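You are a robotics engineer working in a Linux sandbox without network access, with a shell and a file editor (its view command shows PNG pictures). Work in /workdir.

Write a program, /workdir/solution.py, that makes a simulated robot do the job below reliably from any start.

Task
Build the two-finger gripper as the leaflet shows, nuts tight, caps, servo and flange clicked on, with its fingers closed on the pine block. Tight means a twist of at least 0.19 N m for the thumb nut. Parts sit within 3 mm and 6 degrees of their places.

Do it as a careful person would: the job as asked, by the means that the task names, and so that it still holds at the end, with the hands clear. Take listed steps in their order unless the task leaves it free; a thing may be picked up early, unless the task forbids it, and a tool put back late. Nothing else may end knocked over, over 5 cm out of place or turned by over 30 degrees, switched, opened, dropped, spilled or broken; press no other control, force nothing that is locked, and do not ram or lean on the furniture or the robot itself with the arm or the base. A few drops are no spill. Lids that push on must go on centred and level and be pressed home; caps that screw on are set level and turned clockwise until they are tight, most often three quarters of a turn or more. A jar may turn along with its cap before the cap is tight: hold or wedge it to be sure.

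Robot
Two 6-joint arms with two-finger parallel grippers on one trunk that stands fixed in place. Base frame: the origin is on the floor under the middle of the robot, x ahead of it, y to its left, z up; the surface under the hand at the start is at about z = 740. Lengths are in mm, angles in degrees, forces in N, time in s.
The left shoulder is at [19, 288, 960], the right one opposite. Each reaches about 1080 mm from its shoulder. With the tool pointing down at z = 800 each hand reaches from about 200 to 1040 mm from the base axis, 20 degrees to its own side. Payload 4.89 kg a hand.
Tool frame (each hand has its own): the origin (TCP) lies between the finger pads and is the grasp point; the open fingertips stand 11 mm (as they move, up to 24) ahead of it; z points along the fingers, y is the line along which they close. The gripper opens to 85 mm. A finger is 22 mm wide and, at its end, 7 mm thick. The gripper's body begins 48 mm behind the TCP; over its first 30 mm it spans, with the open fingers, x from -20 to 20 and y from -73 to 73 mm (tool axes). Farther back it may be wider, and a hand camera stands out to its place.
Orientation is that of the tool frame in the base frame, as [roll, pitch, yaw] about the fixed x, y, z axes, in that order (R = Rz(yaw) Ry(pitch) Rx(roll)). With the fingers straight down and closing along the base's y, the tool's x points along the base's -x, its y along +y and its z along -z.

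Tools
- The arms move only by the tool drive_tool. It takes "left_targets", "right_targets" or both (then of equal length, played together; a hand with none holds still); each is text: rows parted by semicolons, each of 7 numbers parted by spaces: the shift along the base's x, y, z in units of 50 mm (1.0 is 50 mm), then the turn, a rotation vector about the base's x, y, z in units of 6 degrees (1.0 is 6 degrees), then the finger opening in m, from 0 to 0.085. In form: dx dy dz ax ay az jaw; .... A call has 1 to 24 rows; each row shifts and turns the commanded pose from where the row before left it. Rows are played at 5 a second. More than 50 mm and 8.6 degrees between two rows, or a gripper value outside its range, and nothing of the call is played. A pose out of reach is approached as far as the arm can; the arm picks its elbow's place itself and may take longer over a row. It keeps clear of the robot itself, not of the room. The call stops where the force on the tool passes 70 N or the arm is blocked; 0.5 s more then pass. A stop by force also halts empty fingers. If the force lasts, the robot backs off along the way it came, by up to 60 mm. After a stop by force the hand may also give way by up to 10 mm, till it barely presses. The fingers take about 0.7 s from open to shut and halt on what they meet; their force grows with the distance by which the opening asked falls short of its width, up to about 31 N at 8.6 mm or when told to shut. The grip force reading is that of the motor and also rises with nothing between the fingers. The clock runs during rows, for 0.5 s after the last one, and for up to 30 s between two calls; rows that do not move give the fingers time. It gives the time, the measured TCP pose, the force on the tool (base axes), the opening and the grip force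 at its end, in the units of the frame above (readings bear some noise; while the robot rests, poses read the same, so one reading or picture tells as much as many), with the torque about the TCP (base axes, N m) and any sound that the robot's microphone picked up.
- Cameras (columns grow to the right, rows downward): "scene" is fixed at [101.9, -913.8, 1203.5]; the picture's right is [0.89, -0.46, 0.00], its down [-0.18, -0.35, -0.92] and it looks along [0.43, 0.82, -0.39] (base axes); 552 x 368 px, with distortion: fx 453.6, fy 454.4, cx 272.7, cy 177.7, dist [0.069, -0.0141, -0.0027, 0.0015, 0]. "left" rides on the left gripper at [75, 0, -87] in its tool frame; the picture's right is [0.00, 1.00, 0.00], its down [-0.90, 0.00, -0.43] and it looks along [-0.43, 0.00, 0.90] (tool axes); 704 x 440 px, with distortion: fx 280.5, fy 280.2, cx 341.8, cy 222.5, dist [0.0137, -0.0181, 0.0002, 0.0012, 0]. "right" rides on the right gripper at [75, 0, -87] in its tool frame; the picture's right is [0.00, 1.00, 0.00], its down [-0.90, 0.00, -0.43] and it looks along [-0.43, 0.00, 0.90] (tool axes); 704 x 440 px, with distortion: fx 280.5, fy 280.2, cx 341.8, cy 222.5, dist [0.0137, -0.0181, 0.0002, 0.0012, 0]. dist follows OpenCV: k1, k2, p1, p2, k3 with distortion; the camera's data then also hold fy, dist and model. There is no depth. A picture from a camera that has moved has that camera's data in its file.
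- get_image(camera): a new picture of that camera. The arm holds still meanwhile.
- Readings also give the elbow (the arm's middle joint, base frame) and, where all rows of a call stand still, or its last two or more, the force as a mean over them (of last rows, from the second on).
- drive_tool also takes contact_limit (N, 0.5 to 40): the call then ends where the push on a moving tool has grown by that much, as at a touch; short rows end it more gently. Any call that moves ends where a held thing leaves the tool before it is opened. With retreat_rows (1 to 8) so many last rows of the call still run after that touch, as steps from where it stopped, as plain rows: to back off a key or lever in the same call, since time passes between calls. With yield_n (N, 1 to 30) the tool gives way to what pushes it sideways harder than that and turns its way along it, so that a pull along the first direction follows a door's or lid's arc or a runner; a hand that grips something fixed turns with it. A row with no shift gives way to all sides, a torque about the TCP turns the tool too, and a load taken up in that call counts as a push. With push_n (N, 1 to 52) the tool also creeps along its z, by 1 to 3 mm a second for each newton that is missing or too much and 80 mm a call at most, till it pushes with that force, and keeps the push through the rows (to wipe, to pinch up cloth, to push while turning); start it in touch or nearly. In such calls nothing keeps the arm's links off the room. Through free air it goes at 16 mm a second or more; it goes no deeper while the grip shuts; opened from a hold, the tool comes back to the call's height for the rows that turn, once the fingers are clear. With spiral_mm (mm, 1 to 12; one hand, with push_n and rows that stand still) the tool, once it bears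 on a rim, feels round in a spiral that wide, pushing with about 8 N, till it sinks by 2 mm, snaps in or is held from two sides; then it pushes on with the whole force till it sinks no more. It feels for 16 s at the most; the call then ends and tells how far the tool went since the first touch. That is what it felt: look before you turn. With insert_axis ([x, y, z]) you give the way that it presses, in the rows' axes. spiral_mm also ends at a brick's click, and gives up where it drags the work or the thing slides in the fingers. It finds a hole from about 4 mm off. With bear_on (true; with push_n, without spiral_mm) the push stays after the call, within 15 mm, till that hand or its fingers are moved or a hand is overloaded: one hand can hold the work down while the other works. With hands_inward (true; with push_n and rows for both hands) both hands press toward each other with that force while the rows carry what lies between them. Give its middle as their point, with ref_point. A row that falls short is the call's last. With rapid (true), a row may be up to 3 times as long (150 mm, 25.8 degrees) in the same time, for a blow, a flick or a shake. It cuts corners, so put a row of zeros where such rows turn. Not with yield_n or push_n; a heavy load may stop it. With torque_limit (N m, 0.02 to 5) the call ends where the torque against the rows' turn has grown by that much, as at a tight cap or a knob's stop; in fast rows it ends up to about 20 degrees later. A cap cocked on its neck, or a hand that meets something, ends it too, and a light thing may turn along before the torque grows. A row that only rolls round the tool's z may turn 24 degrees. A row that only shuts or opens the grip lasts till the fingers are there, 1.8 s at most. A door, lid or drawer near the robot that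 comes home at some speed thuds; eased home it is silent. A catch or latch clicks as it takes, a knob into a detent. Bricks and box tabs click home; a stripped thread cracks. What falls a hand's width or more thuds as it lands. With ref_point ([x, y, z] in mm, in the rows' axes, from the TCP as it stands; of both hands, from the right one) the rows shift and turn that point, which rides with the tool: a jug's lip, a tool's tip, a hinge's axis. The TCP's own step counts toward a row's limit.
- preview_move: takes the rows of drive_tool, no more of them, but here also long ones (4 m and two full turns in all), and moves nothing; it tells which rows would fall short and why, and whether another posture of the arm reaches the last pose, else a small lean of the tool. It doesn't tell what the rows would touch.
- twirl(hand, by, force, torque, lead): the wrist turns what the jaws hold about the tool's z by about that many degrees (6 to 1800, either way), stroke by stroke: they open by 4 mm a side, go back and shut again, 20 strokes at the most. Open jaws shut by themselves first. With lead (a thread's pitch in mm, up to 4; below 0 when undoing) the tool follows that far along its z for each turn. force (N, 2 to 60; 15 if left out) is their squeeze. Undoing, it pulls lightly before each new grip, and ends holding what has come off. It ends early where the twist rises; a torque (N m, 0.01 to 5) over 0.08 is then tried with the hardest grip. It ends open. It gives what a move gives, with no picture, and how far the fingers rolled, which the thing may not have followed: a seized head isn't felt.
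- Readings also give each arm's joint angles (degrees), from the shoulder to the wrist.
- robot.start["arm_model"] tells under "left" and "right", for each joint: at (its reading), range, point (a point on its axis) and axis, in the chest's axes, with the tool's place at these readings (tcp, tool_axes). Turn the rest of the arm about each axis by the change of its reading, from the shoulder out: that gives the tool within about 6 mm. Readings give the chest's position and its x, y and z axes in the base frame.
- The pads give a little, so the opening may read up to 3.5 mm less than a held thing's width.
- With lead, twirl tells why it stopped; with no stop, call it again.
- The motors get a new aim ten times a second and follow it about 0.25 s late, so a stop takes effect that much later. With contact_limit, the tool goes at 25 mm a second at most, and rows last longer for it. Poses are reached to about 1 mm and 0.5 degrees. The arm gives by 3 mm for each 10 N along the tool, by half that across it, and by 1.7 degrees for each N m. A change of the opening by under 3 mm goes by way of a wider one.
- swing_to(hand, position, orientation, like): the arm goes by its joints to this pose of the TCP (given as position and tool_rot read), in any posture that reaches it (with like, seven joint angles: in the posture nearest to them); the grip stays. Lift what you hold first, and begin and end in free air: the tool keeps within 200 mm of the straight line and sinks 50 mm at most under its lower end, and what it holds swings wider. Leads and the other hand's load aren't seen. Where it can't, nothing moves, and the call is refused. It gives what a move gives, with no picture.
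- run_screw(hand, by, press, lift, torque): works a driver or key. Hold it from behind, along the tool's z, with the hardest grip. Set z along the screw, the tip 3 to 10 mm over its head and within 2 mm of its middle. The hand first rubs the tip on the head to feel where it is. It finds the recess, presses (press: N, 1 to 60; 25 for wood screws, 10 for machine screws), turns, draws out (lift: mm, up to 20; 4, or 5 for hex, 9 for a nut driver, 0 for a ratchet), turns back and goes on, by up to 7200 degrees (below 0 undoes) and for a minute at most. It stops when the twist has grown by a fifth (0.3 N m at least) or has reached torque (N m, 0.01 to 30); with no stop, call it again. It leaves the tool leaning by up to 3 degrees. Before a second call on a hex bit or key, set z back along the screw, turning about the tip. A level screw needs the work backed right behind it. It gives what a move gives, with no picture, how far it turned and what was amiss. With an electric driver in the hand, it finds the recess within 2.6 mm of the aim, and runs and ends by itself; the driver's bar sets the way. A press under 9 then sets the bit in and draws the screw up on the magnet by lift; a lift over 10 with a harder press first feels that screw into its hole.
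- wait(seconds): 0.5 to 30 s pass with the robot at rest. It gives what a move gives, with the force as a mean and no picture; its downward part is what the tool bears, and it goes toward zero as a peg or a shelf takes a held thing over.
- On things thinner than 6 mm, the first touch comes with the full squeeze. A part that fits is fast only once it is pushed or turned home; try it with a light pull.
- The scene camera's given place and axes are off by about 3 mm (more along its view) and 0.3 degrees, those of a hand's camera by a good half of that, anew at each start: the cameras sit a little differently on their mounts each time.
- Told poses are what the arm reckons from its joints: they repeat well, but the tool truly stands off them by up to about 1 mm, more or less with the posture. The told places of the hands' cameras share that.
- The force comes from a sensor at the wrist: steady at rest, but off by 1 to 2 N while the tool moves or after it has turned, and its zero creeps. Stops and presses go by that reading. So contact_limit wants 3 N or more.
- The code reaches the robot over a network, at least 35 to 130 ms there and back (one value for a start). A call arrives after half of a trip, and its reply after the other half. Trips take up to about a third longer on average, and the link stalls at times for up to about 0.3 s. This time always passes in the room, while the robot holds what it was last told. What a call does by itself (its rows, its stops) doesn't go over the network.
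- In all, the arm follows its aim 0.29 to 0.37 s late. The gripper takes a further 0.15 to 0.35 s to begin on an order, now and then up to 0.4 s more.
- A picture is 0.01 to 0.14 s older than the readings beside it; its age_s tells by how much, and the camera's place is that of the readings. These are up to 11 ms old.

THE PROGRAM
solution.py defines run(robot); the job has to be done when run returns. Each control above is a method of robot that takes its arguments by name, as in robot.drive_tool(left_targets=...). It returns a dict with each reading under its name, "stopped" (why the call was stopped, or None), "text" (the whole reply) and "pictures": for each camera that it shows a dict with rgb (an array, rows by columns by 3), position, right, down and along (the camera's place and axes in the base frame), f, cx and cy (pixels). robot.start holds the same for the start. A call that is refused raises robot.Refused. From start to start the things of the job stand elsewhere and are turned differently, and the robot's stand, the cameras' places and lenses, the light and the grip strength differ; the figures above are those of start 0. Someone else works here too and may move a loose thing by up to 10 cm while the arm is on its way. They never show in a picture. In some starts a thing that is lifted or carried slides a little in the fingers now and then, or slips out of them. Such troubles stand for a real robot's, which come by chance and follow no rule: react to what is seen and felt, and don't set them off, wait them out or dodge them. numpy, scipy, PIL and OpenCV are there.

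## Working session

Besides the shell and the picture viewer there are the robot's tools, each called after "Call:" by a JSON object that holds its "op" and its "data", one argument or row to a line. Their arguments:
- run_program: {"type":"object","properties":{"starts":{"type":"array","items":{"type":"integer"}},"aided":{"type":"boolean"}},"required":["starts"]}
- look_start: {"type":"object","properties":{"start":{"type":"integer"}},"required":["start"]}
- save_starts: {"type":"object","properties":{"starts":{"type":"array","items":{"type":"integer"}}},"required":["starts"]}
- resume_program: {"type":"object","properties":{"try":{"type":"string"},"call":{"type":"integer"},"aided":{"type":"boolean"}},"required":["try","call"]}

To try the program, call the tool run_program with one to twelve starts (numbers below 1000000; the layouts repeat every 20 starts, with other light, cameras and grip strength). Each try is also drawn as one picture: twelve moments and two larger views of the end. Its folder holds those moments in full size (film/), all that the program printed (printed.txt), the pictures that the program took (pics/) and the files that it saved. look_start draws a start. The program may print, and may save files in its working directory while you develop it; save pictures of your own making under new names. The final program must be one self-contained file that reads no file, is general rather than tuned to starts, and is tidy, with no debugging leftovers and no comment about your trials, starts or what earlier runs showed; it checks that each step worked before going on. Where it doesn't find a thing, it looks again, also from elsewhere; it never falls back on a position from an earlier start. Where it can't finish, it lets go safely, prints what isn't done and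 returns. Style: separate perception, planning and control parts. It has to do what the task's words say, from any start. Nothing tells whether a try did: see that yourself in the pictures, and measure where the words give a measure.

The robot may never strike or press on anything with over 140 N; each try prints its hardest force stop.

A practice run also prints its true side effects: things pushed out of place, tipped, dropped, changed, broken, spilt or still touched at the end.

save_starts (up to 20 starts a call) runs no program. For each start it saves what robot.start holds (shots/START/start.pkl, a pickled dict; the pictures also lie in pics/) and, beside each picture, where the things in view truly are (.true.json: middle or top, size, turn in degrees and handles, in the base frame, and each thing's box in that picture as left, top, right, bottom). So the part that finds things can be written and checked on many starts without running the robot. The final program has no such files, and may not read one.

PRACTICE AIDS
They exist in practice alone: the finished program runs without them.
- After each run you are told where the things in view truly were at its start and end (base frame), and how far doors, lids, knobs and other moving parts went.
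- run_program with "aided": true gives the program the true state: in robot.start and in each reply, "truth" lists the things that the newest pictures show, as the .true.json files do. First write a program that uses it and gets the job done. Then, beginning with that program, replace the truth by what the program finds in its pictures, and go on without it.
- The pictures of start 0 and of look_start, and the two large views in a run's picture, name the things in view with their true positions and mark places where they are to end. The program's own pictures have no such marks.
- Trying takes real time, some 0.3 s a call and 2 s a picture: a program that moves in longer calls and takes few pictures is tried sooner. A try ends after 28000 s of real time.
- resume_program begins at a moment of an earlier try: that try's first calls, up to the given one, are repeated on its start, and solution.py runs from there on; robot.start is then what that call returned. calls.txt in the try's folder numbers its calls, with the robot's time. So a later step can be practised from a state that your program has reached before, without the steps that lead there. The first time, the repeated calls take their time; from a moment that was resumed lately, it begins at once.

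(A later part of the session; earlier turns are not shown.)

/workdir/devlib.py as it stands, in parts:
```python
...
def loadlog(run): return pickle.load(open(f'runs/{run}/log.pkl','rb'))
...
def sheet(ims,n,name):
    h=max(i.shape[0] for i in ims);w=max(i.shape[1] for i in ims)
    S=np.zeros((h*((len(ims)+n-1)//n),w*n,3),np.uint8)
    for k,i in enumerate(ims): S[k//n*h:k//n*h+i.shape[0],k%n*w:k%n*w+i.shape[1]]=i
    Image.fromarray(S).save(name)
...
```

View /workdir/tmp/a.png

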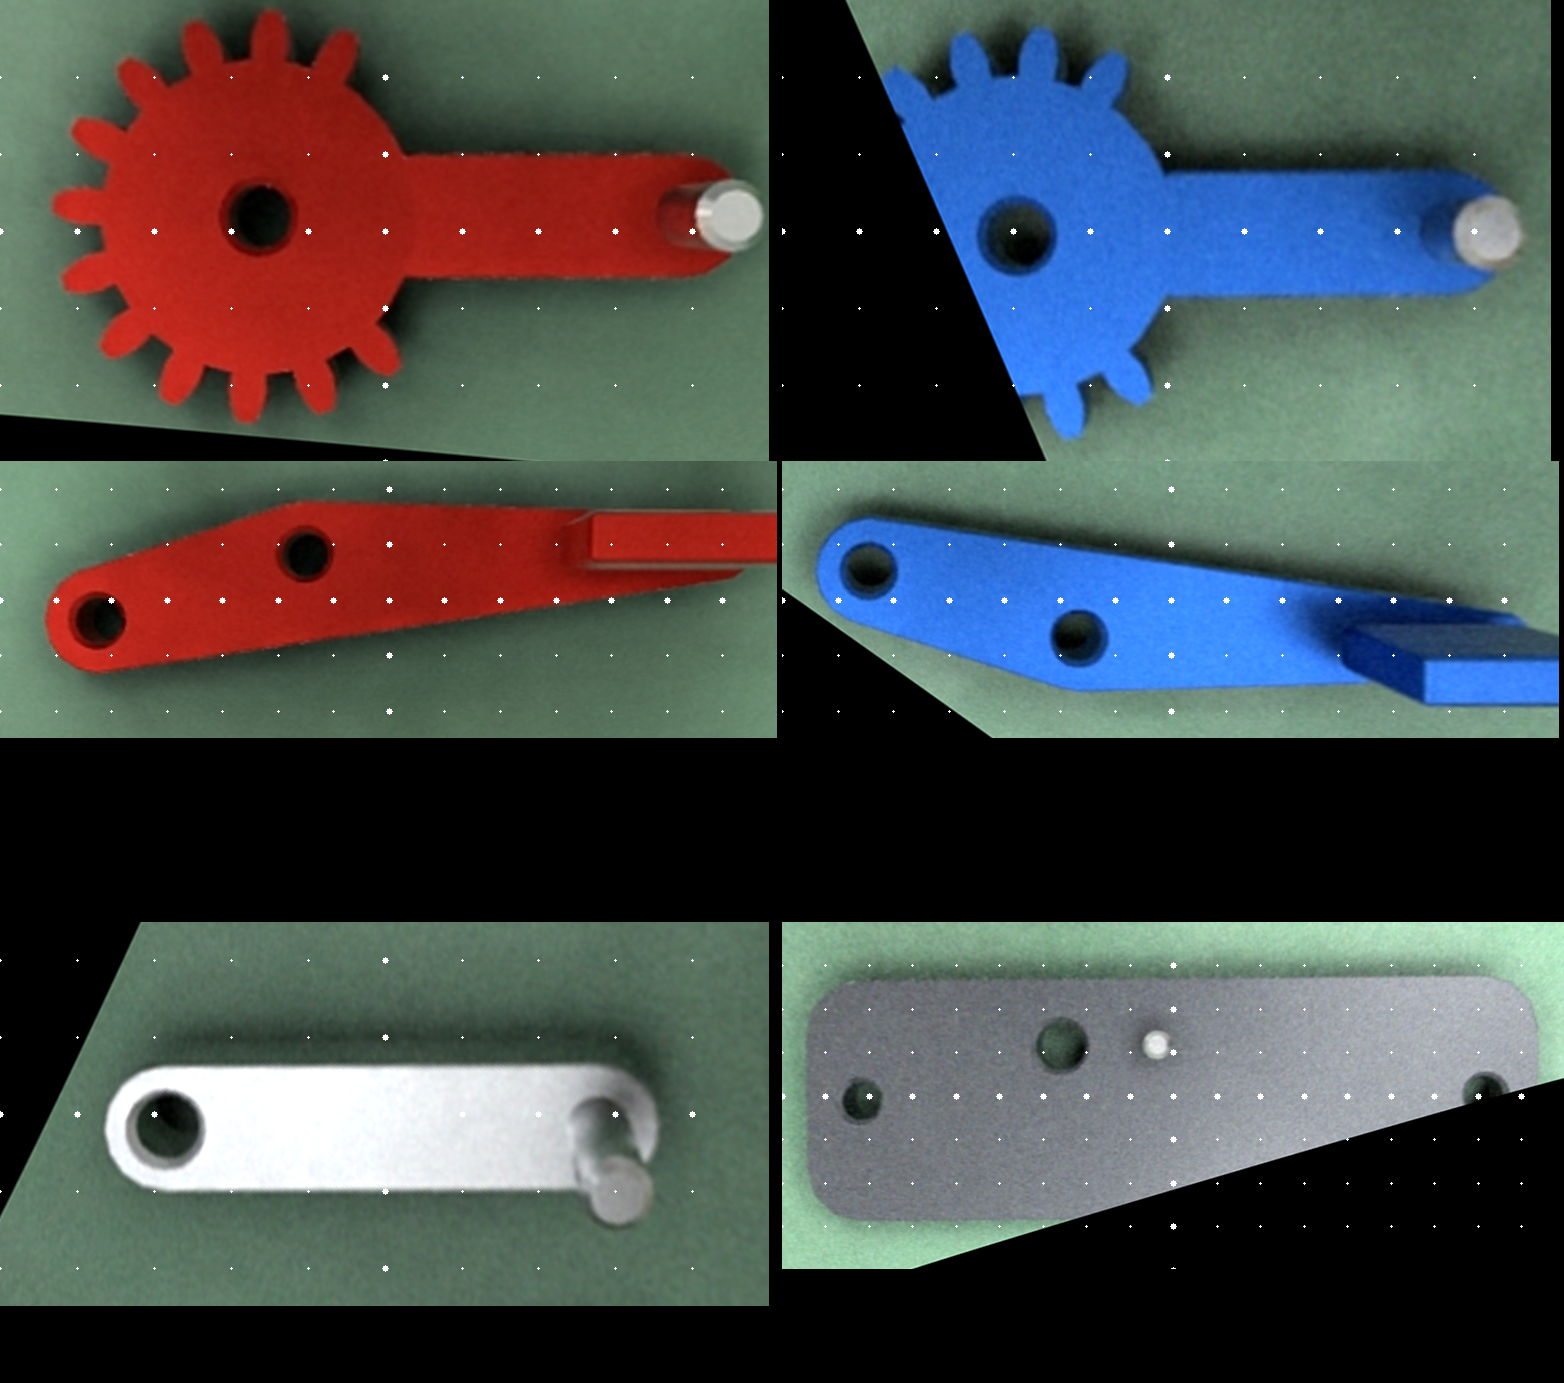

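```bash
mkdir -p /workdir/src; cd /workdir/src; cat > a_head.py <<'E'
"""Builds the two-finger gripper kit on its test bed and closes it on the pine block.

The file has four parts: geometry (the kit's shapes), perception, planning and control.
Lengths are in mm, angles in degrees, forces in N. Poses are 4 x 4 matrices.
"""
import itertools
import math

import cv2
import numpy as np
from scipy.spatial.transform import Rotation

E
cat > b_geom.py <<'E'
# ======================================================================================
# Geometry
# ======================================================================================

def pose(x=0.0, y=0.0, z=0.0, yaw=0.0):
    c, s = math.cos(math.radians(yaw)), math.sin(math.radians(yaw))
    return np.array([[c, -s, 0, x], [s, c, 0, y], [0, 0, 1, z], [0, 0, 0, 1.0]])


def twist(shift=(0, 0, 0), turn=(0, 0, 0)):
    """A pose from a shift and a rotation vector."""
    T = np.eye(4)
    T[:3, :3] = cv2.Rodrigues(np.radians(np.array(turn, float)))[0]
    T[:3, 3] = shift
    return T


def turn_of(T):
    return np.degrees(Rotation.from_matrix(T[:3, :3]).as_rotvec())


def inverse(T):
    out = np.eye(4)
    out[:3, :3] = T[:3, :3].T
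    out[:3, 3] = -T[:3, :3].T @ T[:3, 3]
    return out


def carry(T, points):
    return np.asarray(points, float) @ T[:3, :3].T + T[:3, 3]


def yaw_of(T):
    return math.degrees(math.atan2(T[1, 0] - T[0, 1], T[0, 0] + T[1, 1]))


def tilt_of(T):
    return math.degrees(math.acos(min(1.0, max(-1.0, T[2, 2]))))


def wrap(angle, period=360.0):
    return (angle + period / 2) % period - period / 2


def arc(cx, cy, radius, start, end, count):
    a = np.radians(np.linspace(start, end, count))
    return np.stack([cx + radius * np.cos(a), cy + radius * np.sin(a)], 1)


def circle(cx, cy, radius, count=32):
    return arc(cx, cy, radius, 0, 360, count + 1)[:-1]


def rectangle(x0, x1, y0, y1, corner=0.0, count=5):
    if corner <= 0:
        return np.array([[x1, y1], [x0, y1], [x0, y0], [x1, y0]], float)
    r = corner
    return np.vstack([arc(x1 - r, y1 - r, r, 0, 90, count), arc(x0 + r, y1 - r, r, 90, 180, count),
                      arc(x0 + r, y0 + r, r, 180, 270, count), arc(x1 - r, y0 + r, r, 270, 360, count)])


def round_hull(discs):
    """The outline round discs (x, y, radius) that are listed anticlockwise."""
    leaves = []
    for (x0, y0, r0), (x1, y1, r1) in zip(discs, discs[1:] + discs[:1]):
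        lean = math.acos((r0 - r1) / math.hypot(x1 - x0, y1 - y0))
        leaves.append(math.degrees(math.atan2(y1 - y0, x1 - x0) - lean))
    pieces = []
    for k, (x, y, r) in enumerate(discs):
        span = (leaves[k] - leaves[k - 1]) % 360
        pieces.append(arc(x, y, r, leaves[k - 1], leaves[k - 1] + span, 2 + int(span / 17)))
    return np.vstack(pieces)


def teeth(first, pitch, count, flank):
    """The outline of a row of teeth; flank lists (radius, half width) from root to tip."""
    side = np.array(flank, float)
    tooth = np.vstack([side * [1, -1], side[::-1]])
    return np.vstack([tooth @ pose(yaw=first + k * pitch)[:2, :2].T for k in range(count)])


def mirrored(outline):
    return outline[::-1] * [1, -1]


class Solid:
    """An outline drawn up from z0 to z1, with bevelled top edge and holes."""

    def __init__(self, outline, z0, z1, holes=(), bevel=0.0, frame=None, weight=1.0, foot=0.5, rims=0.3):
        self.outline, self.z0, self.z1, self.holes, self.bevel = outline, z0, z1, holes, bevel
        self.frame = np.eye(4) if frame is None else frame
        self.back = inverse(self.frame)
        self.weight, self.foot, self.rims = weight, foot, rims
        self.low = np.append(outline.min(0), z0 + 0.3)
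        self.high = np.append(outline.max(0), z1 - max(bevel, 0.3))
        self.cell = max(0.15, float(np.ptp(outline, axis=0).max()) / 600)
        self.mask = None

    def edges(self, spacing):
        """Rows of point, tangent, both face normals, weight as outline and weight as crease."""
        up = np.array([0, 0, 1.0])
        rows = []

        def add(points, tangent, n1, n2, outline, crease):
            rest = np.concatenate([tangent, n1, n2, [outline, crease]])
            rows.append(np.hstack([points, np.tile(rest, (len(points), 1))]))

        def steps(length):
            n = max(1, int(length / spacing + 0.37))
            return ((np.arange(n) + 0.5) / n)[:, None]

        rings = [(self.outline, self.bevel, self.weight, self.foot)]
        rings += [(hole[::-1], 0.0, self.rims, 0.0) for hole in self.holes]
        for ring, bevel, weight, foot in rings:
            a = np.column_stack([ring, np.zeros(len(ring))])
            d = np.roll(a, -1, 0) - a
            length = np.linalg.norm(d, axis=1)
            t = d / length[:, None]
            n = np.cross(t, up)
            for k in range(len(a)):
                line = a[k] + steps(length[k]) * d[k]
                if bevel:
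                    slope = (n[k] + up) / math.sqrt(2)
                    add(line - bevel * n[k] + self.z1 * up, t[k], up, slope, weight, 0.4 * weight)
                    add(line + (self.z1 - bevel) * up, t[k], slope, n[k], weight, 0)
                else:
                    add(line + self.z1 * up, t[k], up, n[k], weight, 0.7 * weight)
                if foot:
                    height = self.z1 - bevel - self.z0
                    add(line + self.z0 * up, t[k], n[k], -up, weight * foot, 0)
                    add(a[k] + (self.z0 + steps(height) * height) * up, up, n[k - 1], n[k], weight, 0)
        rows = np.vstack(rows)
        rows[:, :3] = carry(self.frame, rows[:, :3])
        for k in (3, 6, 9):
            rows[:, k:k + 3] = rows[:, k:k + 3] @ self.frame[:3, :3].T
        return rows[rows[:, 12] > 0]

    def covers(self, xy):
        if self.mask is None:
            size = np.ceil((self.high - self.low)[:2] / self.cell).astype(int) + 5
            mask = np.zeros(size[::-1], np.uint8)
            for ring, value in [(self.outline, 1)] + [(hole, 0) for hole in self.holes]:
                corners = np.round(((ring - self.low[:2]) / self.cell + 2) * 16).astype(np.int32)
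                cv2.fillPoly(mask, [corners], value, shift=4)
            self.mask = cv2.distanceTransform(mask, cv2.DIST_L2, 3) > 1.2 + 0.3 / self.cell
        at = np.round((xy - self.low[:2]) / self.cell + 2).astype(int)
        return self.mask[np.clip(at[..., 1], 0, self.mask.shape[0] - 1), np.clip(at[..., 0], 0, self.mask.shape[1] - 1)]

    def hides(self, points, eye):
        p = carry(self.back, points)
        d = carry(self.back, eye) - p
        d[np.abs(d) < 1e-6] = 1e-6
        ta, tb = (self.low - p) / d, (self.high - p) / d
        near = np.maximum(np.minimum(ta, tb).max(1), 0)
        far = np.minimum(np.maximum(ta, tb).min(1), 1)
        hit = near < far
        if hit.any():
            t = near[hit, None] + (far - near)[hit, None] * np.linspace(0.02, 0.98, 12)
            hit[hit] = self.covers(p[hit, None, :2] + t[..., None] * d[hit, None, :2]).any(1)
        return hit

    def corners(self):
        """The lower and the upper outline as points of the model."""
        return [carry(self.frame, np.column_stack([self.outline, np.full(len(self.outline), z)]))
                for z in (self.z0, self.z1)]


class Model:
    """A rigid thing made of solids; marks are solids that only add painted edges."""

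    def __init__(self, solids, spacing=1.2, marks=()):
        self.solids = solids
        rows = np.vstack([s.edges(spacing) for s in list(solids) + list(marks) if s.weight or s.holes])
        self.points, self.tangents, self.n1, self.n2 = (rows[:, k:k + 3] for k in (0, 3, 6, 9))
        self.as_outline, self.as_crease = rows[:, 12], rows[:, 13]

    def hides(self, points, eye):
        hidden = np.zeros(len(points), bool)
        for solid in self.solids:
            hidden |= solid.hides(points, eye)
        return hidden

    def seen_from(self, eye):
        """Indices and weights of the edge samples that show from a point of the model's frame."""
        sight = eye - self.points
        a, b = (self.n1 * sight).sum(1) > 0, (self.n2 * sight).sum(1) > 0
        weight = np.where(a != b, self.as_outline, self.as_crease * a)
        index = np.flatnonzero(weight > 0)
        index = index[~self.hides(self.points[index], eye)]
        return index, weight[index]

E
cat > ../shapes_dev.py <<'E'
DIM=dict(
bed=dict(bx0=-148,bx1=230,by=87,bz=11,pz=16,px0=-130,px1=88,py=60,kink=-5,py0=27,nx0=99,nx1=218,ny=71,nz=26,nr=6,hx0=115,hx1=215,hy=29.5,
   gy=24,lx=38,ly=12,sb=58,sa=-82,qx=-37.1,qy=12,fx=-116,fy=12,pr=4,pt=23.5,ft=30,st=41.5,sh=25,shr=6.5,sr=4),
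rgear=dict(t=8,L=55,w=8,pr=4,pt=28,r0=20.3,r2=26.8,h0=2.2,h1=2.1,h2=0.9,ph=64,hr=5),
bgear=dict(t=8,L=55,w=8,pr=4,pt=28,r0=20.3,r2=26.8,h0=2.2,h1=2.1,h2=0.9,ph=60,hr=5),
plain=dict(t=8,L=55,w=8,pr=4,pt=28,hr=5),
pinion=dict(t=8,pr=5,pt=25,r0=11.2,r2=17.8,h0=2.0,h1=2.1,h2=0.8),
rfinger=dict(t=8,r=9,hx=38,hy=12,tx=110,ty=14,tr=6,b0=86,b1=116,by=16,bw=4,bt=32,hr=5),
cover=dict(t=5,x0=-94,x1=70,w=27,c=12,sa=-82,sb=58,hr=4.6,qx=-37,qy=12,qr=6,dx=-15,dy=12,dr=3,dt=15),
nut=dict(r=12.8,t=18,hr=4.5),cap=dict(r=8,t=15.5,b=1.5),
pad=dict(x=21,y=10,t=24,c=3,hx=15.5,hy=4.5),
servo=dict(x0=-11,x1=33,w=13,t=36,c=1.5,mr=6.5,z0=10,z1=24),
flange=dict(x0=-10,x1=10,w=22,t=22,r=25,d=7,cz=25,hy=12,hr=5,br=13,bd=3),
block=dict(x=46.5,y=27.5,t=93))
DIM['bfinger']=dict(DIM['rfinger'])
def pin(x,y,r,z0,z1,w=1.0,b=1.0): return Solid(circle(x,y,r,20),z0,z1,bevel=b,weight=w,foot=0.3)
def shape(name,d):
    class D: pass
    D=D(); D.__dict__.update(d)
    if name=='bed':
        half=np.vstack([arc(D.px1-14,D.py-14,14,0,90,4),[[D.kink,D.py],[D.px0+4,D.py0],[D.px0,D.py0-6]]])
        S=[Solid(rectangle(D.bx0,D.bx1,-D.by,D.by),0,D.bz,foot=0.0,weight=.7),Solid(np.vstack([half,mirrored(half)]),D.bz,D.pz,foot=0),
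           Solid(rectangle(D.nx0,D.nx1,-D.ny,D.ny,D.nr),D.bz,D.nz,holes=[rectangle(D.hx0,D.hx1,-D.hy,D.hy)],foot=0,rims=.5)]
        for x,y,t in ((0,D.gy,D.pt),(0,-D.gy,D.pt),(D.lx,D.ly,D.pt),(D.lx,-D.ly,D.pt),(D.qx,D.qy,D.pt),(D.fx,D.fy,D.ft),(D.fx,-D.fy,D.ft)): S.append(pin(x,y,D.pr,D.pz,t))
        for x in (D.sa,D.sb): S+= [pin(x,0,D.shr,D.pz,D.sh,b=0),pin(x,0,D.sr,D.sh,D.st)]
        return Model(S,2.0)
    if name in('rgear','bgear'):
        n=12
        a=np.degrees(np.arcsin(D.w/D.r0)); last=D.ph+22.5*(n-1)
        o=np.vstack([arc(D.L,0,D.w,-90,90,11),arc(0,0,D.r0,a,D.ph-10,5),teeth(D.ph,22.5,n,[(D.r0-.1,D.h0),(23.5,D.h1),(D.r2,D.h2)]),arc(0,0,D.r0,last+10,360-a,4)])
        return Model([Solid(o,0,D.t,holes=[circle(0,0,D.hr)]),pin(D.L,0,D.pr,D.t,D.pt,.6)])
    if name=='plain':
        return Model([Solid(round_hull([(0,0,D.w),(D.L,0,D.w)]),0,D.t,holes=[circle(0,0,D.hr)]),pin(D.L,0,D.pr,D.t,D.pt,.6)])
    if name=='pinion':
        return Model([Solid(teeth(0,36,10,[(D.r0-.1,D.h0),(14.5,D.h1),(D.r2,D.h2)]),0,D.t),pin(0,0,D.pr,D.t,D.pt,.6)])
    if name in('rfinger','bfinger'):
        m=(lambda o:o) if name=='rfinger' else mirrored
        return Model([Solid(m(round_hull([(0,0,D.r),(D.tx,D.ty,D.tr),(D.hx,D.hy,D.r)])),0,D.t,holes=[m(circle(0,0,D.hr)),m(circle(D.hx,D.hy,D.hr))]),
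                      Solid(m(rectangle(D.b0,D.b1,D.by-D.bw,D.by+D.bw)),D.t,D.bt,foot=.2)])
    if name=='cover':
        return Model([Solid(rectangle(D.x0,D.x1,-D.w,D.w,D.c),0,D.t,holes=[circle(D.sa,0,D.hr),circle(D.sb,0,D.hr),circle(D.qx,D.qy,D.qr)],rims=.6),pin(D.dx,D.dy,D.dr,D.t,D.dt,.6)],1.6)
    if name=='nut': return Model([Solid(circle(0,0,D.r,48),0,D.t,holes=[circle(0,0,D.hr)],rims=.7)])
    if name=='cap': return Model([Solid(circle(0,0,D.r,40),0,D.t,bevel=D.b)])
    if name=='pad': return Model([Solid(rectangle(-D.x,D.x,-D.y,D.y,D.c),0,D.t,holes=[rectangle(-D.hx,D.hx,-D.hy,D.hy)],rims=.5)])
    if name=='servo':
        o=rectangle(D.x0,D.x1,-D.w,D.w,D.c,3)
        return Model([Solid(o,0,D.t)],marks=[Solid(circle(0,0,D.mr),D.t-1,D.t,foot=0,weight=1.5)])
    if name=='flange':
        F=twist((D.x0,0,D.cz),(0,-90,0))
        return Model([Solid(rectangle(D.x0,D.x1,-D.w,D.w),0,D.t,holes=[circle(0,s*D.hy,D.hr) for s in(1,-1)],rims=1),Solid(circle(0,0,D.r,48),0,D.d,frame=F,foot=1),Solid(circle(0,0,D.br),D.d,D.d+D.bd,frame=F,weight=.3)])
    if name=='block': return Model([Solid(rectangle(-D.x,D.x,-D.y,D.y),0,D.t)],2.5)
E
cat > d_view.py <<'E'
# ======================================================================================
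# Perception: pictures and the fitting of models to their edges
# ======================================================================================

class View:
    """A picture with its lens; place is the camera's pose (x right, y down, z along)."""

    def __init__(self, picture, place=None, tool=None, opening=None):
        self.rgb = np.ascontiguousarray(picture["rgb"][..., :3])
        self.height, self.width = self.rgb.shape[:2]
        self.focal = np.array([picture["f"], picture.get("fy", picture["f"])], float)
        self.centre = np.array([picture["cx"], picture["cy"]], float)
        self.lens = np.array(picture.get("dist", np.zeros(5)), float)
        self.place = self.told_place(picture) if place is None else place
        self.tool, self.opening = tool, opening
        self.smooth = cv2.GaussianBlur(self.rgb.astype(np.float32), (0, 0), 0.6)
        self.free = np.ones((self.height, self.width), bool)

    @staticmethod
    def told_place(picture):
        T = np.eye(4)
        u, _, vt = np.linalg.svd(np.column_stack([picture["right"], picture["down"], picture["along"]]))
        T[:3, :3], T[:3, 3] = u @ vt, picture["position"]
        return T

    def pixels(self, q):
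        """Pixels of points given in the camera's frame; those out of its field land far outside."""
        depth = np.maximum(q[..., 2], 1e-3)
        x, y = q[..., 0] / depth, q[..., 1] / depth
        r = np.minimum(x * x + y * y, 3.0)
        k1, k2, p1, p2, k3 = self.lens
        gain = 1 + r * (k1 + r * (k2 + r * k3))
        xc, yc = np.clip(x, -2, 2), np.clip(y, -2, 2)
        uv = np.stack([x * gain + 2 * p1 * xc * yc + p2 * (r + 2 * xc * xc),
                       y * gain + 2 * p2 * xc * yc + p1 * (r + 2 * yc * yc)], -1)
        return np.clip(uv * self.focal + self.centre, -3000, 3000)

    def project(self, points):
        return self.pixels(carry(inverse(self.place), points))

    def on_level(self, uv, z):
        """The points at height z that these pixels look at."""
        matrix = np.array([[self.focal[0], 0, self.centre[0]], [0, self.focal[1], self.centre[1]], [0, 0, 1]])
        flat = cv2.undistortPoints(np.array(uv, float).reshape(-1, 1, 2), matrix, self.lens).reshape(-1, 2)
        rays = np.column_stack([flat, np.ones(len(flat))]) @ self.place[:3, :3].T
        return self.place[:3, 3] + rays * ((z - self.place[2, 3]) / np.minimum(rays[:, 2:], -1e-3))

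    def shows(self, uv, border=4):
        u, v = np.round(uv[..., 0]).astype(int), np.round(uv[..., 1]).astype(int)
        inside = (u >= border) & (u < self.width - border) & (v >= border) & (v < self.height - border)
        return inside & self.free[np.clip(v, 0, self.height - 1), np.clip(u, 0, self.width - 1)]

    def sample(self, uv, image=None):
        uv = uv.astype(np.float32)
        return cv2.remap(self.smooth if image is None else image, uv[..., 0], uv[..., 1], cv2.INTER_LINEAR,
                         borderMode=cv2.BORDER_REPLICATE)


class EdgeMatch:
    """The picture's edges next to those of a model that stands at a pose in the camera's frame."""

    def __init__(self, view, model, T, reach, others=()):
        self.view = view
        index, weight = model.seen_from(inverse(T)[:3, 3])
        q = carry(T, model.points[index])
        uv = view.pixels(q)
        keep = view.shows(uv)
        for other, placed in others:
            back = inverse(placed)
            keep[keep] = ~other.hides(carry(back, q[keep]), back[:3, 3])
        along = view.pixels(q + 0.2 * model.tangents[index] @ T[:3, :3].T) - uv
        size = np.linalg.norm(along, axis=1)
        keep &= size > 0.02
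        self.share = weight[keep].sum() / max(weight.sum(), 1e-6)
        self.index, self.uv = index[keep], uv[keep]
        self.points = model.points[self.index]
        along = along[keep] / size[keep, None]
        self.normal = along[:, ::-1] * [1, -1]
        self.expected = weight[keep] * np.minimum(1, size[keep] / size.max(initial=1e-6) * 2.5)
        self.offset = self.strength = self.weight = np.zeros(0)
        if len(self.index):
            self._search(along, reach)

    def _search(self, along, reach):
        half = int(math.ceil(reach * 2)) + 2
        steps = np.arange(-half, half + 1) * 0.5
        line = self.uv[:, None] + steps[:, None] * self.normal[:, None]
        profile = sum(self.view.sample(line + k * along[:, None]) for k in (-1.0, 0.0, 1.0)) / 3
        profile = np.sqrt(profile + 12)
        slope = np.linalg.norm(profile[:, 2:] - profile[:, :-2], axis=2)
        steps = steps[1:-1]
        middle = slope[:, 1:-1]
        peaks = (middle >= slope[:, :-2]) & (middle > slope[:, 2:])
        merit = peaks * np.sqrt(middle) * np.exp(-0.5 * (steps[1:-1] / (1.1 * reach)) ** 2)
        best = merit.argmax(1) + 1
        rows = np.arange(len(best))
        a, b, c = slope[rows, best - 1], slope[rows, best], slope[rows, best + 1]
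        self.offset = steps[best] + 0.25 * np.clip((a - c) / np.minimum(a - 2 * b + c, -1e-6), -1, 1)
        self.strength = np.where(merit.max(1) > 0, b * b / (b * b + 0.45 ** 2), 0)
        self.weight = self.expected * self.strength

    def errors(self, T):
        return ((self.view.pixels(carry(T, self.points)) - self.uv) * self.normal).sum(1) - self.offset

    def support(self, width=0.9):
        """How much of the expected edge length has an edge right on it, and that length."""
        return float((self.weight * np.exp(-0.5 * (self.offset / width) ** 2)).sum()), float(self.expected.sum())


def fit_edges(layout, spread, reaches=(5, 3, 2, 1.5), start=None):
    """Fits parameters so that models lie on the pictures' edges.

    layout(parameters) lists (view, model, pose in the camera's frame, hiding things); spread is
    how far each parameter is expected from zero. Gives the parameters and the share of edges met.
    """
    spread = np.array(spread, float)
    x = np.zeros(len(spread)) if start is None else np.array(start, float)
    for reach in reaches:
        matches = [EdgeMatch(view, model, T, reach, others) for view, model, T, others in layout(x)]
        weight = np.concatenate([m.weight for m in matches])
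        if weight.sum() < 3:
            return x, 0.0

        def errors(p):
            return np.concatenate([m.errors(item[2]) for m, item in zip(matches, layout(p))])

        base = errors(x)
        slopes = np.column_stack([(errors(x + 0.02 * e) - base) / 0.02 for e in np.eye(len(x))])
        step = np.zeros(len(x))
        for scale in (0.8, 0.5, 0.35, 0.25, 0.25):
            w = weight / (1 + ((base + slopes @ step) / (scale * reach)) ** 2)
            normal = slopes.T @ (slopes * w[:, None]) + np.diag(1 / spread ** 2)
            step = -np.linalg.solve(normal, slopes.T @ (w * base) + x / spread ** 2)
        x = x + step
    met = np.sum([EdgeMatch(view, model, T, 2, others).support() for view, model, T, others in layout(x)], 0)
    return x, met[0] / max(met[1], 1e-6)

E
cd ..; cat > fitdev.py <<'E'
import sys,pickle
for f in ('src/a_head.py','src/b_geom.py','src/d_view.py','shapes_dev.py'): exec(open(f).read())
from devlib import loadlog,sheet
from PIL import Image
np.set_printoptions(precision=2,suppress=True,linewidth=200)
MOUNT=np.eye(4); a_=np.radians(25.5)
MOUNT[:3,:3]=np.column_stack([[0,1,0],[-np.cos(a_),0,-np.sin(a_)],[-np.sin(a_),0,np.cos(a_)]]); MOUNT[:3,3]=(75,0,-87.2)
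def mkview(p):
    v=View(p); v.hand=p['hand']; v.tag=p['tag']; v.told=v.place.copy()
    v.tool=np.eye(4); v.tool[:3,:3]=p['R']; v.tool[:3,3]=p['tcp']; v.opening=p['opening']
    m=np.zeros((440,704),np.uint8)
    for poly in ([(0,385),(60,338),(125,335),(215,256),(248,256),(248,310),(205,400),(190,440),(0,440)],[(704,385),(630,338),(550,335),(470,256),(428,256),(428,310),(470,400),(490,440),(704,440)],[(215,440),(255,400),(420,400),(465,440)]):
        cv2.fillPoly(m,[np.array(poly)],1)
    v.free=m==0
    return v
def overlay(v,items,size=500,box=None):
    ms=[EdgeMatch(v,m,T,2,o) for m,T,o in items]
    uv=np.vstack([m.uv for m in ms])
    if len(uv)==0: return np.zeros((size,size,3),np.uint8)
    c=(uv.max(0)+uv.min(0))/2; r=np.ptp(uv,axis=0).max()/2+10
    s=size/2/r; im=cv2.warpAffine(v.rgb,np.array([[s,0,size/2-s*c[0]],[0,s,size/2-s*c[1]]]),(size,size),flags=cv2.INTER_CUBIC)
    im=(255*(im/255.)**0.7).astype(np.uint8)
    for m in ms:
        for p,o,st in zip(m.uv,m.offset,m.strength):
            q=(p-c)*s+size/2; cv2.circle(im,(int(q[0]*8),int(q[1]*8)),9,(0,255,255) if abs(o)<.7 and st>.3 else (255,0,255),-1,cv2.LINE_AA,3)
    return im
def fitshape(name,views,P0,free,cal,freecal=False,reaches=(6,4,3,2,2,1.5,1.5),perview=0,usez=False,place=None):
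    d=DIM[name]; P=np.array(P0,float); pv=np.zeros((len(views),3))
    place=place or (lambda v:v.told)
    for it,reach in enumerate(reaches):
        M=shape(name,d); dP=[]
        for k in free:
            M2=shape(name,{**d,k:d[k]+1e-4})
            if M2.points.shape!=M.points.shape: dP.append((M.points-shape(name,{**d,k:d[k]-1e-4}).points)/1e-4)
            else: dP.append((M2.points-M.points)/1e-4)
        def Ts(x):
            W=pose(*(P+x[:4])); C=twist(cal[:3]+x[4:7],cal[3:]+x[7:10]); o=10+len(free)
            return [inverse(twist(pv[i]+x[o+3*i:o+3+3*i] if perview else (0,0,0))@place(v)@C)@W for i,v in enumerate(views)]
        n=10+len(free)+(3*len(views) if perview else 0); x=np.zeros(n)
        ms=[EdgeMatch(v,M,T,reach) for v,T in zip(views,Ts(x))]
        def err(x):
            out=[]
            for m,T in zip(ms,Ts(x)):
                m.points=M.points[m.index]+sum(x[10+j]*dP[j][m.index] for j in range(len(free)) if x[10+j]); out.append(m.errors(T))
            return np.concatenate(out)
        b=err(x); J=np.column_stack([(err(x+0.01*e)-b)/0.01 for e in np.eye(n)]); w0=np.concatenate([m.weight for m in ms])
        sp=np.array([10,10,3 if usez else 1e-3,10]+([2]*3+[.3]*3 if freecal else [1e-4]*6)+[1 if it>0 else .05]*len(free)+[perview]*(n-10-len(free)))
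        cur=np.zeros(n); cur[4:10]=cal if freecal else 0
        if perview: cur[10+len(free):]=pv.ravel()
        for sc in (.8,.5,.35,.25,.25):
            w=w0/(1+((b+J@x)/(sc*reach))**2); H=J.T@(J*w[:,None])+np.diag(1/sp**2); x=-np.linalg.solve(H,J.T@(w*b)+cur/sp**2)
        P+=x[:4]; cal=cal+x[4:10]
        if perview: pv+=x[10+len(free):].reshape(-1,3)
        for j,k in enumerate(free): d[k]=float(d[k]+x[10+j])
    r=b+J@x; print(name,'pose',P,'cal',cal,'rms',np.sqrt((w*r*r).sum()/w.sum()).round(3),'support',np.array([m.support()[0]/max(m.support()[1],1e-6) for m in ms]))
    print('   ',{k:round(d[k],2) for k in free})
    if perview: print(pv.T)
    M=shape(name,d); return P,cal,[(v,[(M,T,())]) for v,T in zip(views,Ts(np.zeros(n)))]
E
cat > t1.py <<'E'
from fitdev import *
L=[mkview(p) for p in loadlog('004_start0')]
V=L[:15]
print(np.array([np.r_[(inverse(v.tool)@v.told)[:3,3],turn_of(inverse(v.tool@MOUNT)@v.told)] for v in V]))
free=[k for k in DIM['bed'] if k not in('bz',)]
P,cal,it=fitshape('bed',V,(495.5,90,740,-90.3),free,np.zeros(6),True,usez=True)
P,cal,it=fitshape('bed',V,P,free,cal,True,usez=True,reaches=(2,1.5,1.5),perview=.3)
P2,cal2,_=fitshape('bed',V,P,[],cal,True,usez=True,reaches=(3,2,1.5,1.5),place=lambda v:v.tool@MOUNT)
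P2,cal2,_=fitshape('bed',V,P,[],cal,True,usez=True,reaches=(3,2,1.5,1.5))
sheet([overlay(*it[i],size=800) for i in (1,7,9,11)],2,'tmp/a.png')
E
time python3 t1.py
```

```text
[[ 74.45   0.18 -87.13   0.07  -0.07   0.06]
 [ 74.35   0.28 -87.43   0.07  -0.07   0.06]
 [ 74.9   -0.59 -87.3    0.03  -0.01   0.09]
 [ 75.61  -0.49 -86.93  -0.08   0.05   0.15]
 [ 75.24   0.55 -87.24   0.    -0.07   0.03]
 [ 74.45   0.03 -87.03   0.04  -0.02   0.02]
 [ 74.5   -0.07 -87.26   0.14  -0.04   0.02]
 [ 74.9   -0.61 -87.1    0.05   0.05   0.11]
 [ 75.75  -0.16 -87.37  -0.06   0.07   0.09]
 [ 75.55   0.58 -87.23   0.    -0.08  -0.03]
 [ 74.44  -0.08 -87.03   0.06  -0.04   0.01]
 [ 74.5   -0.02 -87.46   0.13  -0.05  -0.  ]
 [ 74.44  -0.66 -87.4    0.05   0.07   0.08]
 [ 75.38  -0.6  -87.3   -0.01   0.1    0.13]
 [ 75.24   0.7  -87.3   -0.02  -0.11  -0.02]]
bed pose [496.13  89.92 739.57 -90.01] cal [ 1.05  1.54  0.38  0.17 -0.06  0.13] rms 0.29 support [0.81 0.68 0.75 0.81 0.8  0.69 0.64 0.53 0.6  0.67 0.53 0.56 0.59 0.53 0.5 ]
    {'bx0': -149.98, 'bx1': 229.97, 'by': 87.9, 'pz': 17.46, 'px0': -129.99, 'px1': 89.24, 'py': 58.75, 'kink': -1.76, 'py0': 26.95, 'nx0': 99.81, 'nx1': 218.1, 'ny': 70.03, 'nz': 27.74, 'nr': 1.77, 'hx0': 115.79, 'hx1': 213.93, 'hy': 27.85, 'gy': 24.02, 'lx': 37.07, 'ly': 12.02, 'sb': 58.13, 'sa': -82.16, 'qx': -37.18, 'qy': 12.02, 'fx': -116.16, 'fy': 11.97, 'pr': 3.89, 'pt': 27.33, 'ft': 31.6, 'st': 44.59, 'sh': 28.26, 'shr': 5.98, 'sr': 3.88}
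bed pose [496.14  89.93 739.39 -90.02] cal [ 1.08  1.28  0.65  0.14 -0.06  0.13] rms 0.247 support [0.83 0.73 0.8  0.82 0.81 0.7  0.66 0.52 0.61 0.68 0.56 0.57 0.6  0.54 0.51]
    {'bx0': -149.95, 'bx1': 230.08, 'by': 87.79, 'pz': 17.32, 'px0': -130.01, 'px1': 89.33, 'py': 58.75, 'kink': -1.68, 'py0': 26.94, 'nx0': 99.8, 'nx1': 218.29, 'ny': 69.94, 'nz': 27.79, 'nr': 1.79, 'hx0': 115.57, 'hx1': 213.98, 'hy': 27.72, 'gy': 24.02, 'lx': 37.05, 'ly': 12.0, 'sb': 58.07, 'sa': -82.16, 'qx': -37.16, 'qy': 11.99, 'fx': -116.19, 'fy': 12.0, 'pr': 3.9, 'pt': 27.22, 'ft': 31.57, 'st': 44.49, 'sh': 28.12, 'shr': 5.97, 'sr': 3.88}
[[-0.03 -0.11 -0.06  0.03  0.08  0.07  0.17  0.07 -0.02 -0.09 -0.09  0.03  0.05 -0.09  0.01]
 [ 0.04 -0.06 -0.01  0.09 -0.1   0.    0.06 -0.07  0.13 -0.02  0.09  0.07 -0.15 -0.07 -0.01]
 [ 0.22  0.   -0.01 -0.08 -0.01  0.06  0.13  0.02 -0.26 -0.06  0.26 -0.12  0.07 -0.14 -0.08]]
bed pose [495.76  89.85 741.18 -89.99] cal [ 1.13  2.2  -0.97  0.2  -0.11  0.14] rms 0.294 support [0.81 0.71 0.8  0.8  0.81 0.67 0.66 0.51 0.58 0.66 0.55 0.55 0.55 0.53 0.49]
    {}
bed pose [496.13  89.93 738.94 -90.02] cal [ 1.07  1.18  1.07  0.16 -0.05  0.14] rms 0.296 support [0.81 0.7  0.78 0.8  0.81 0.69 0.63 0.52 0.6  0.67 0.52 0.56 0.58 0.52 0.5 ]
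    {}
real	0m8.910s
user	0m9.602s
sys	0m0.599s
```

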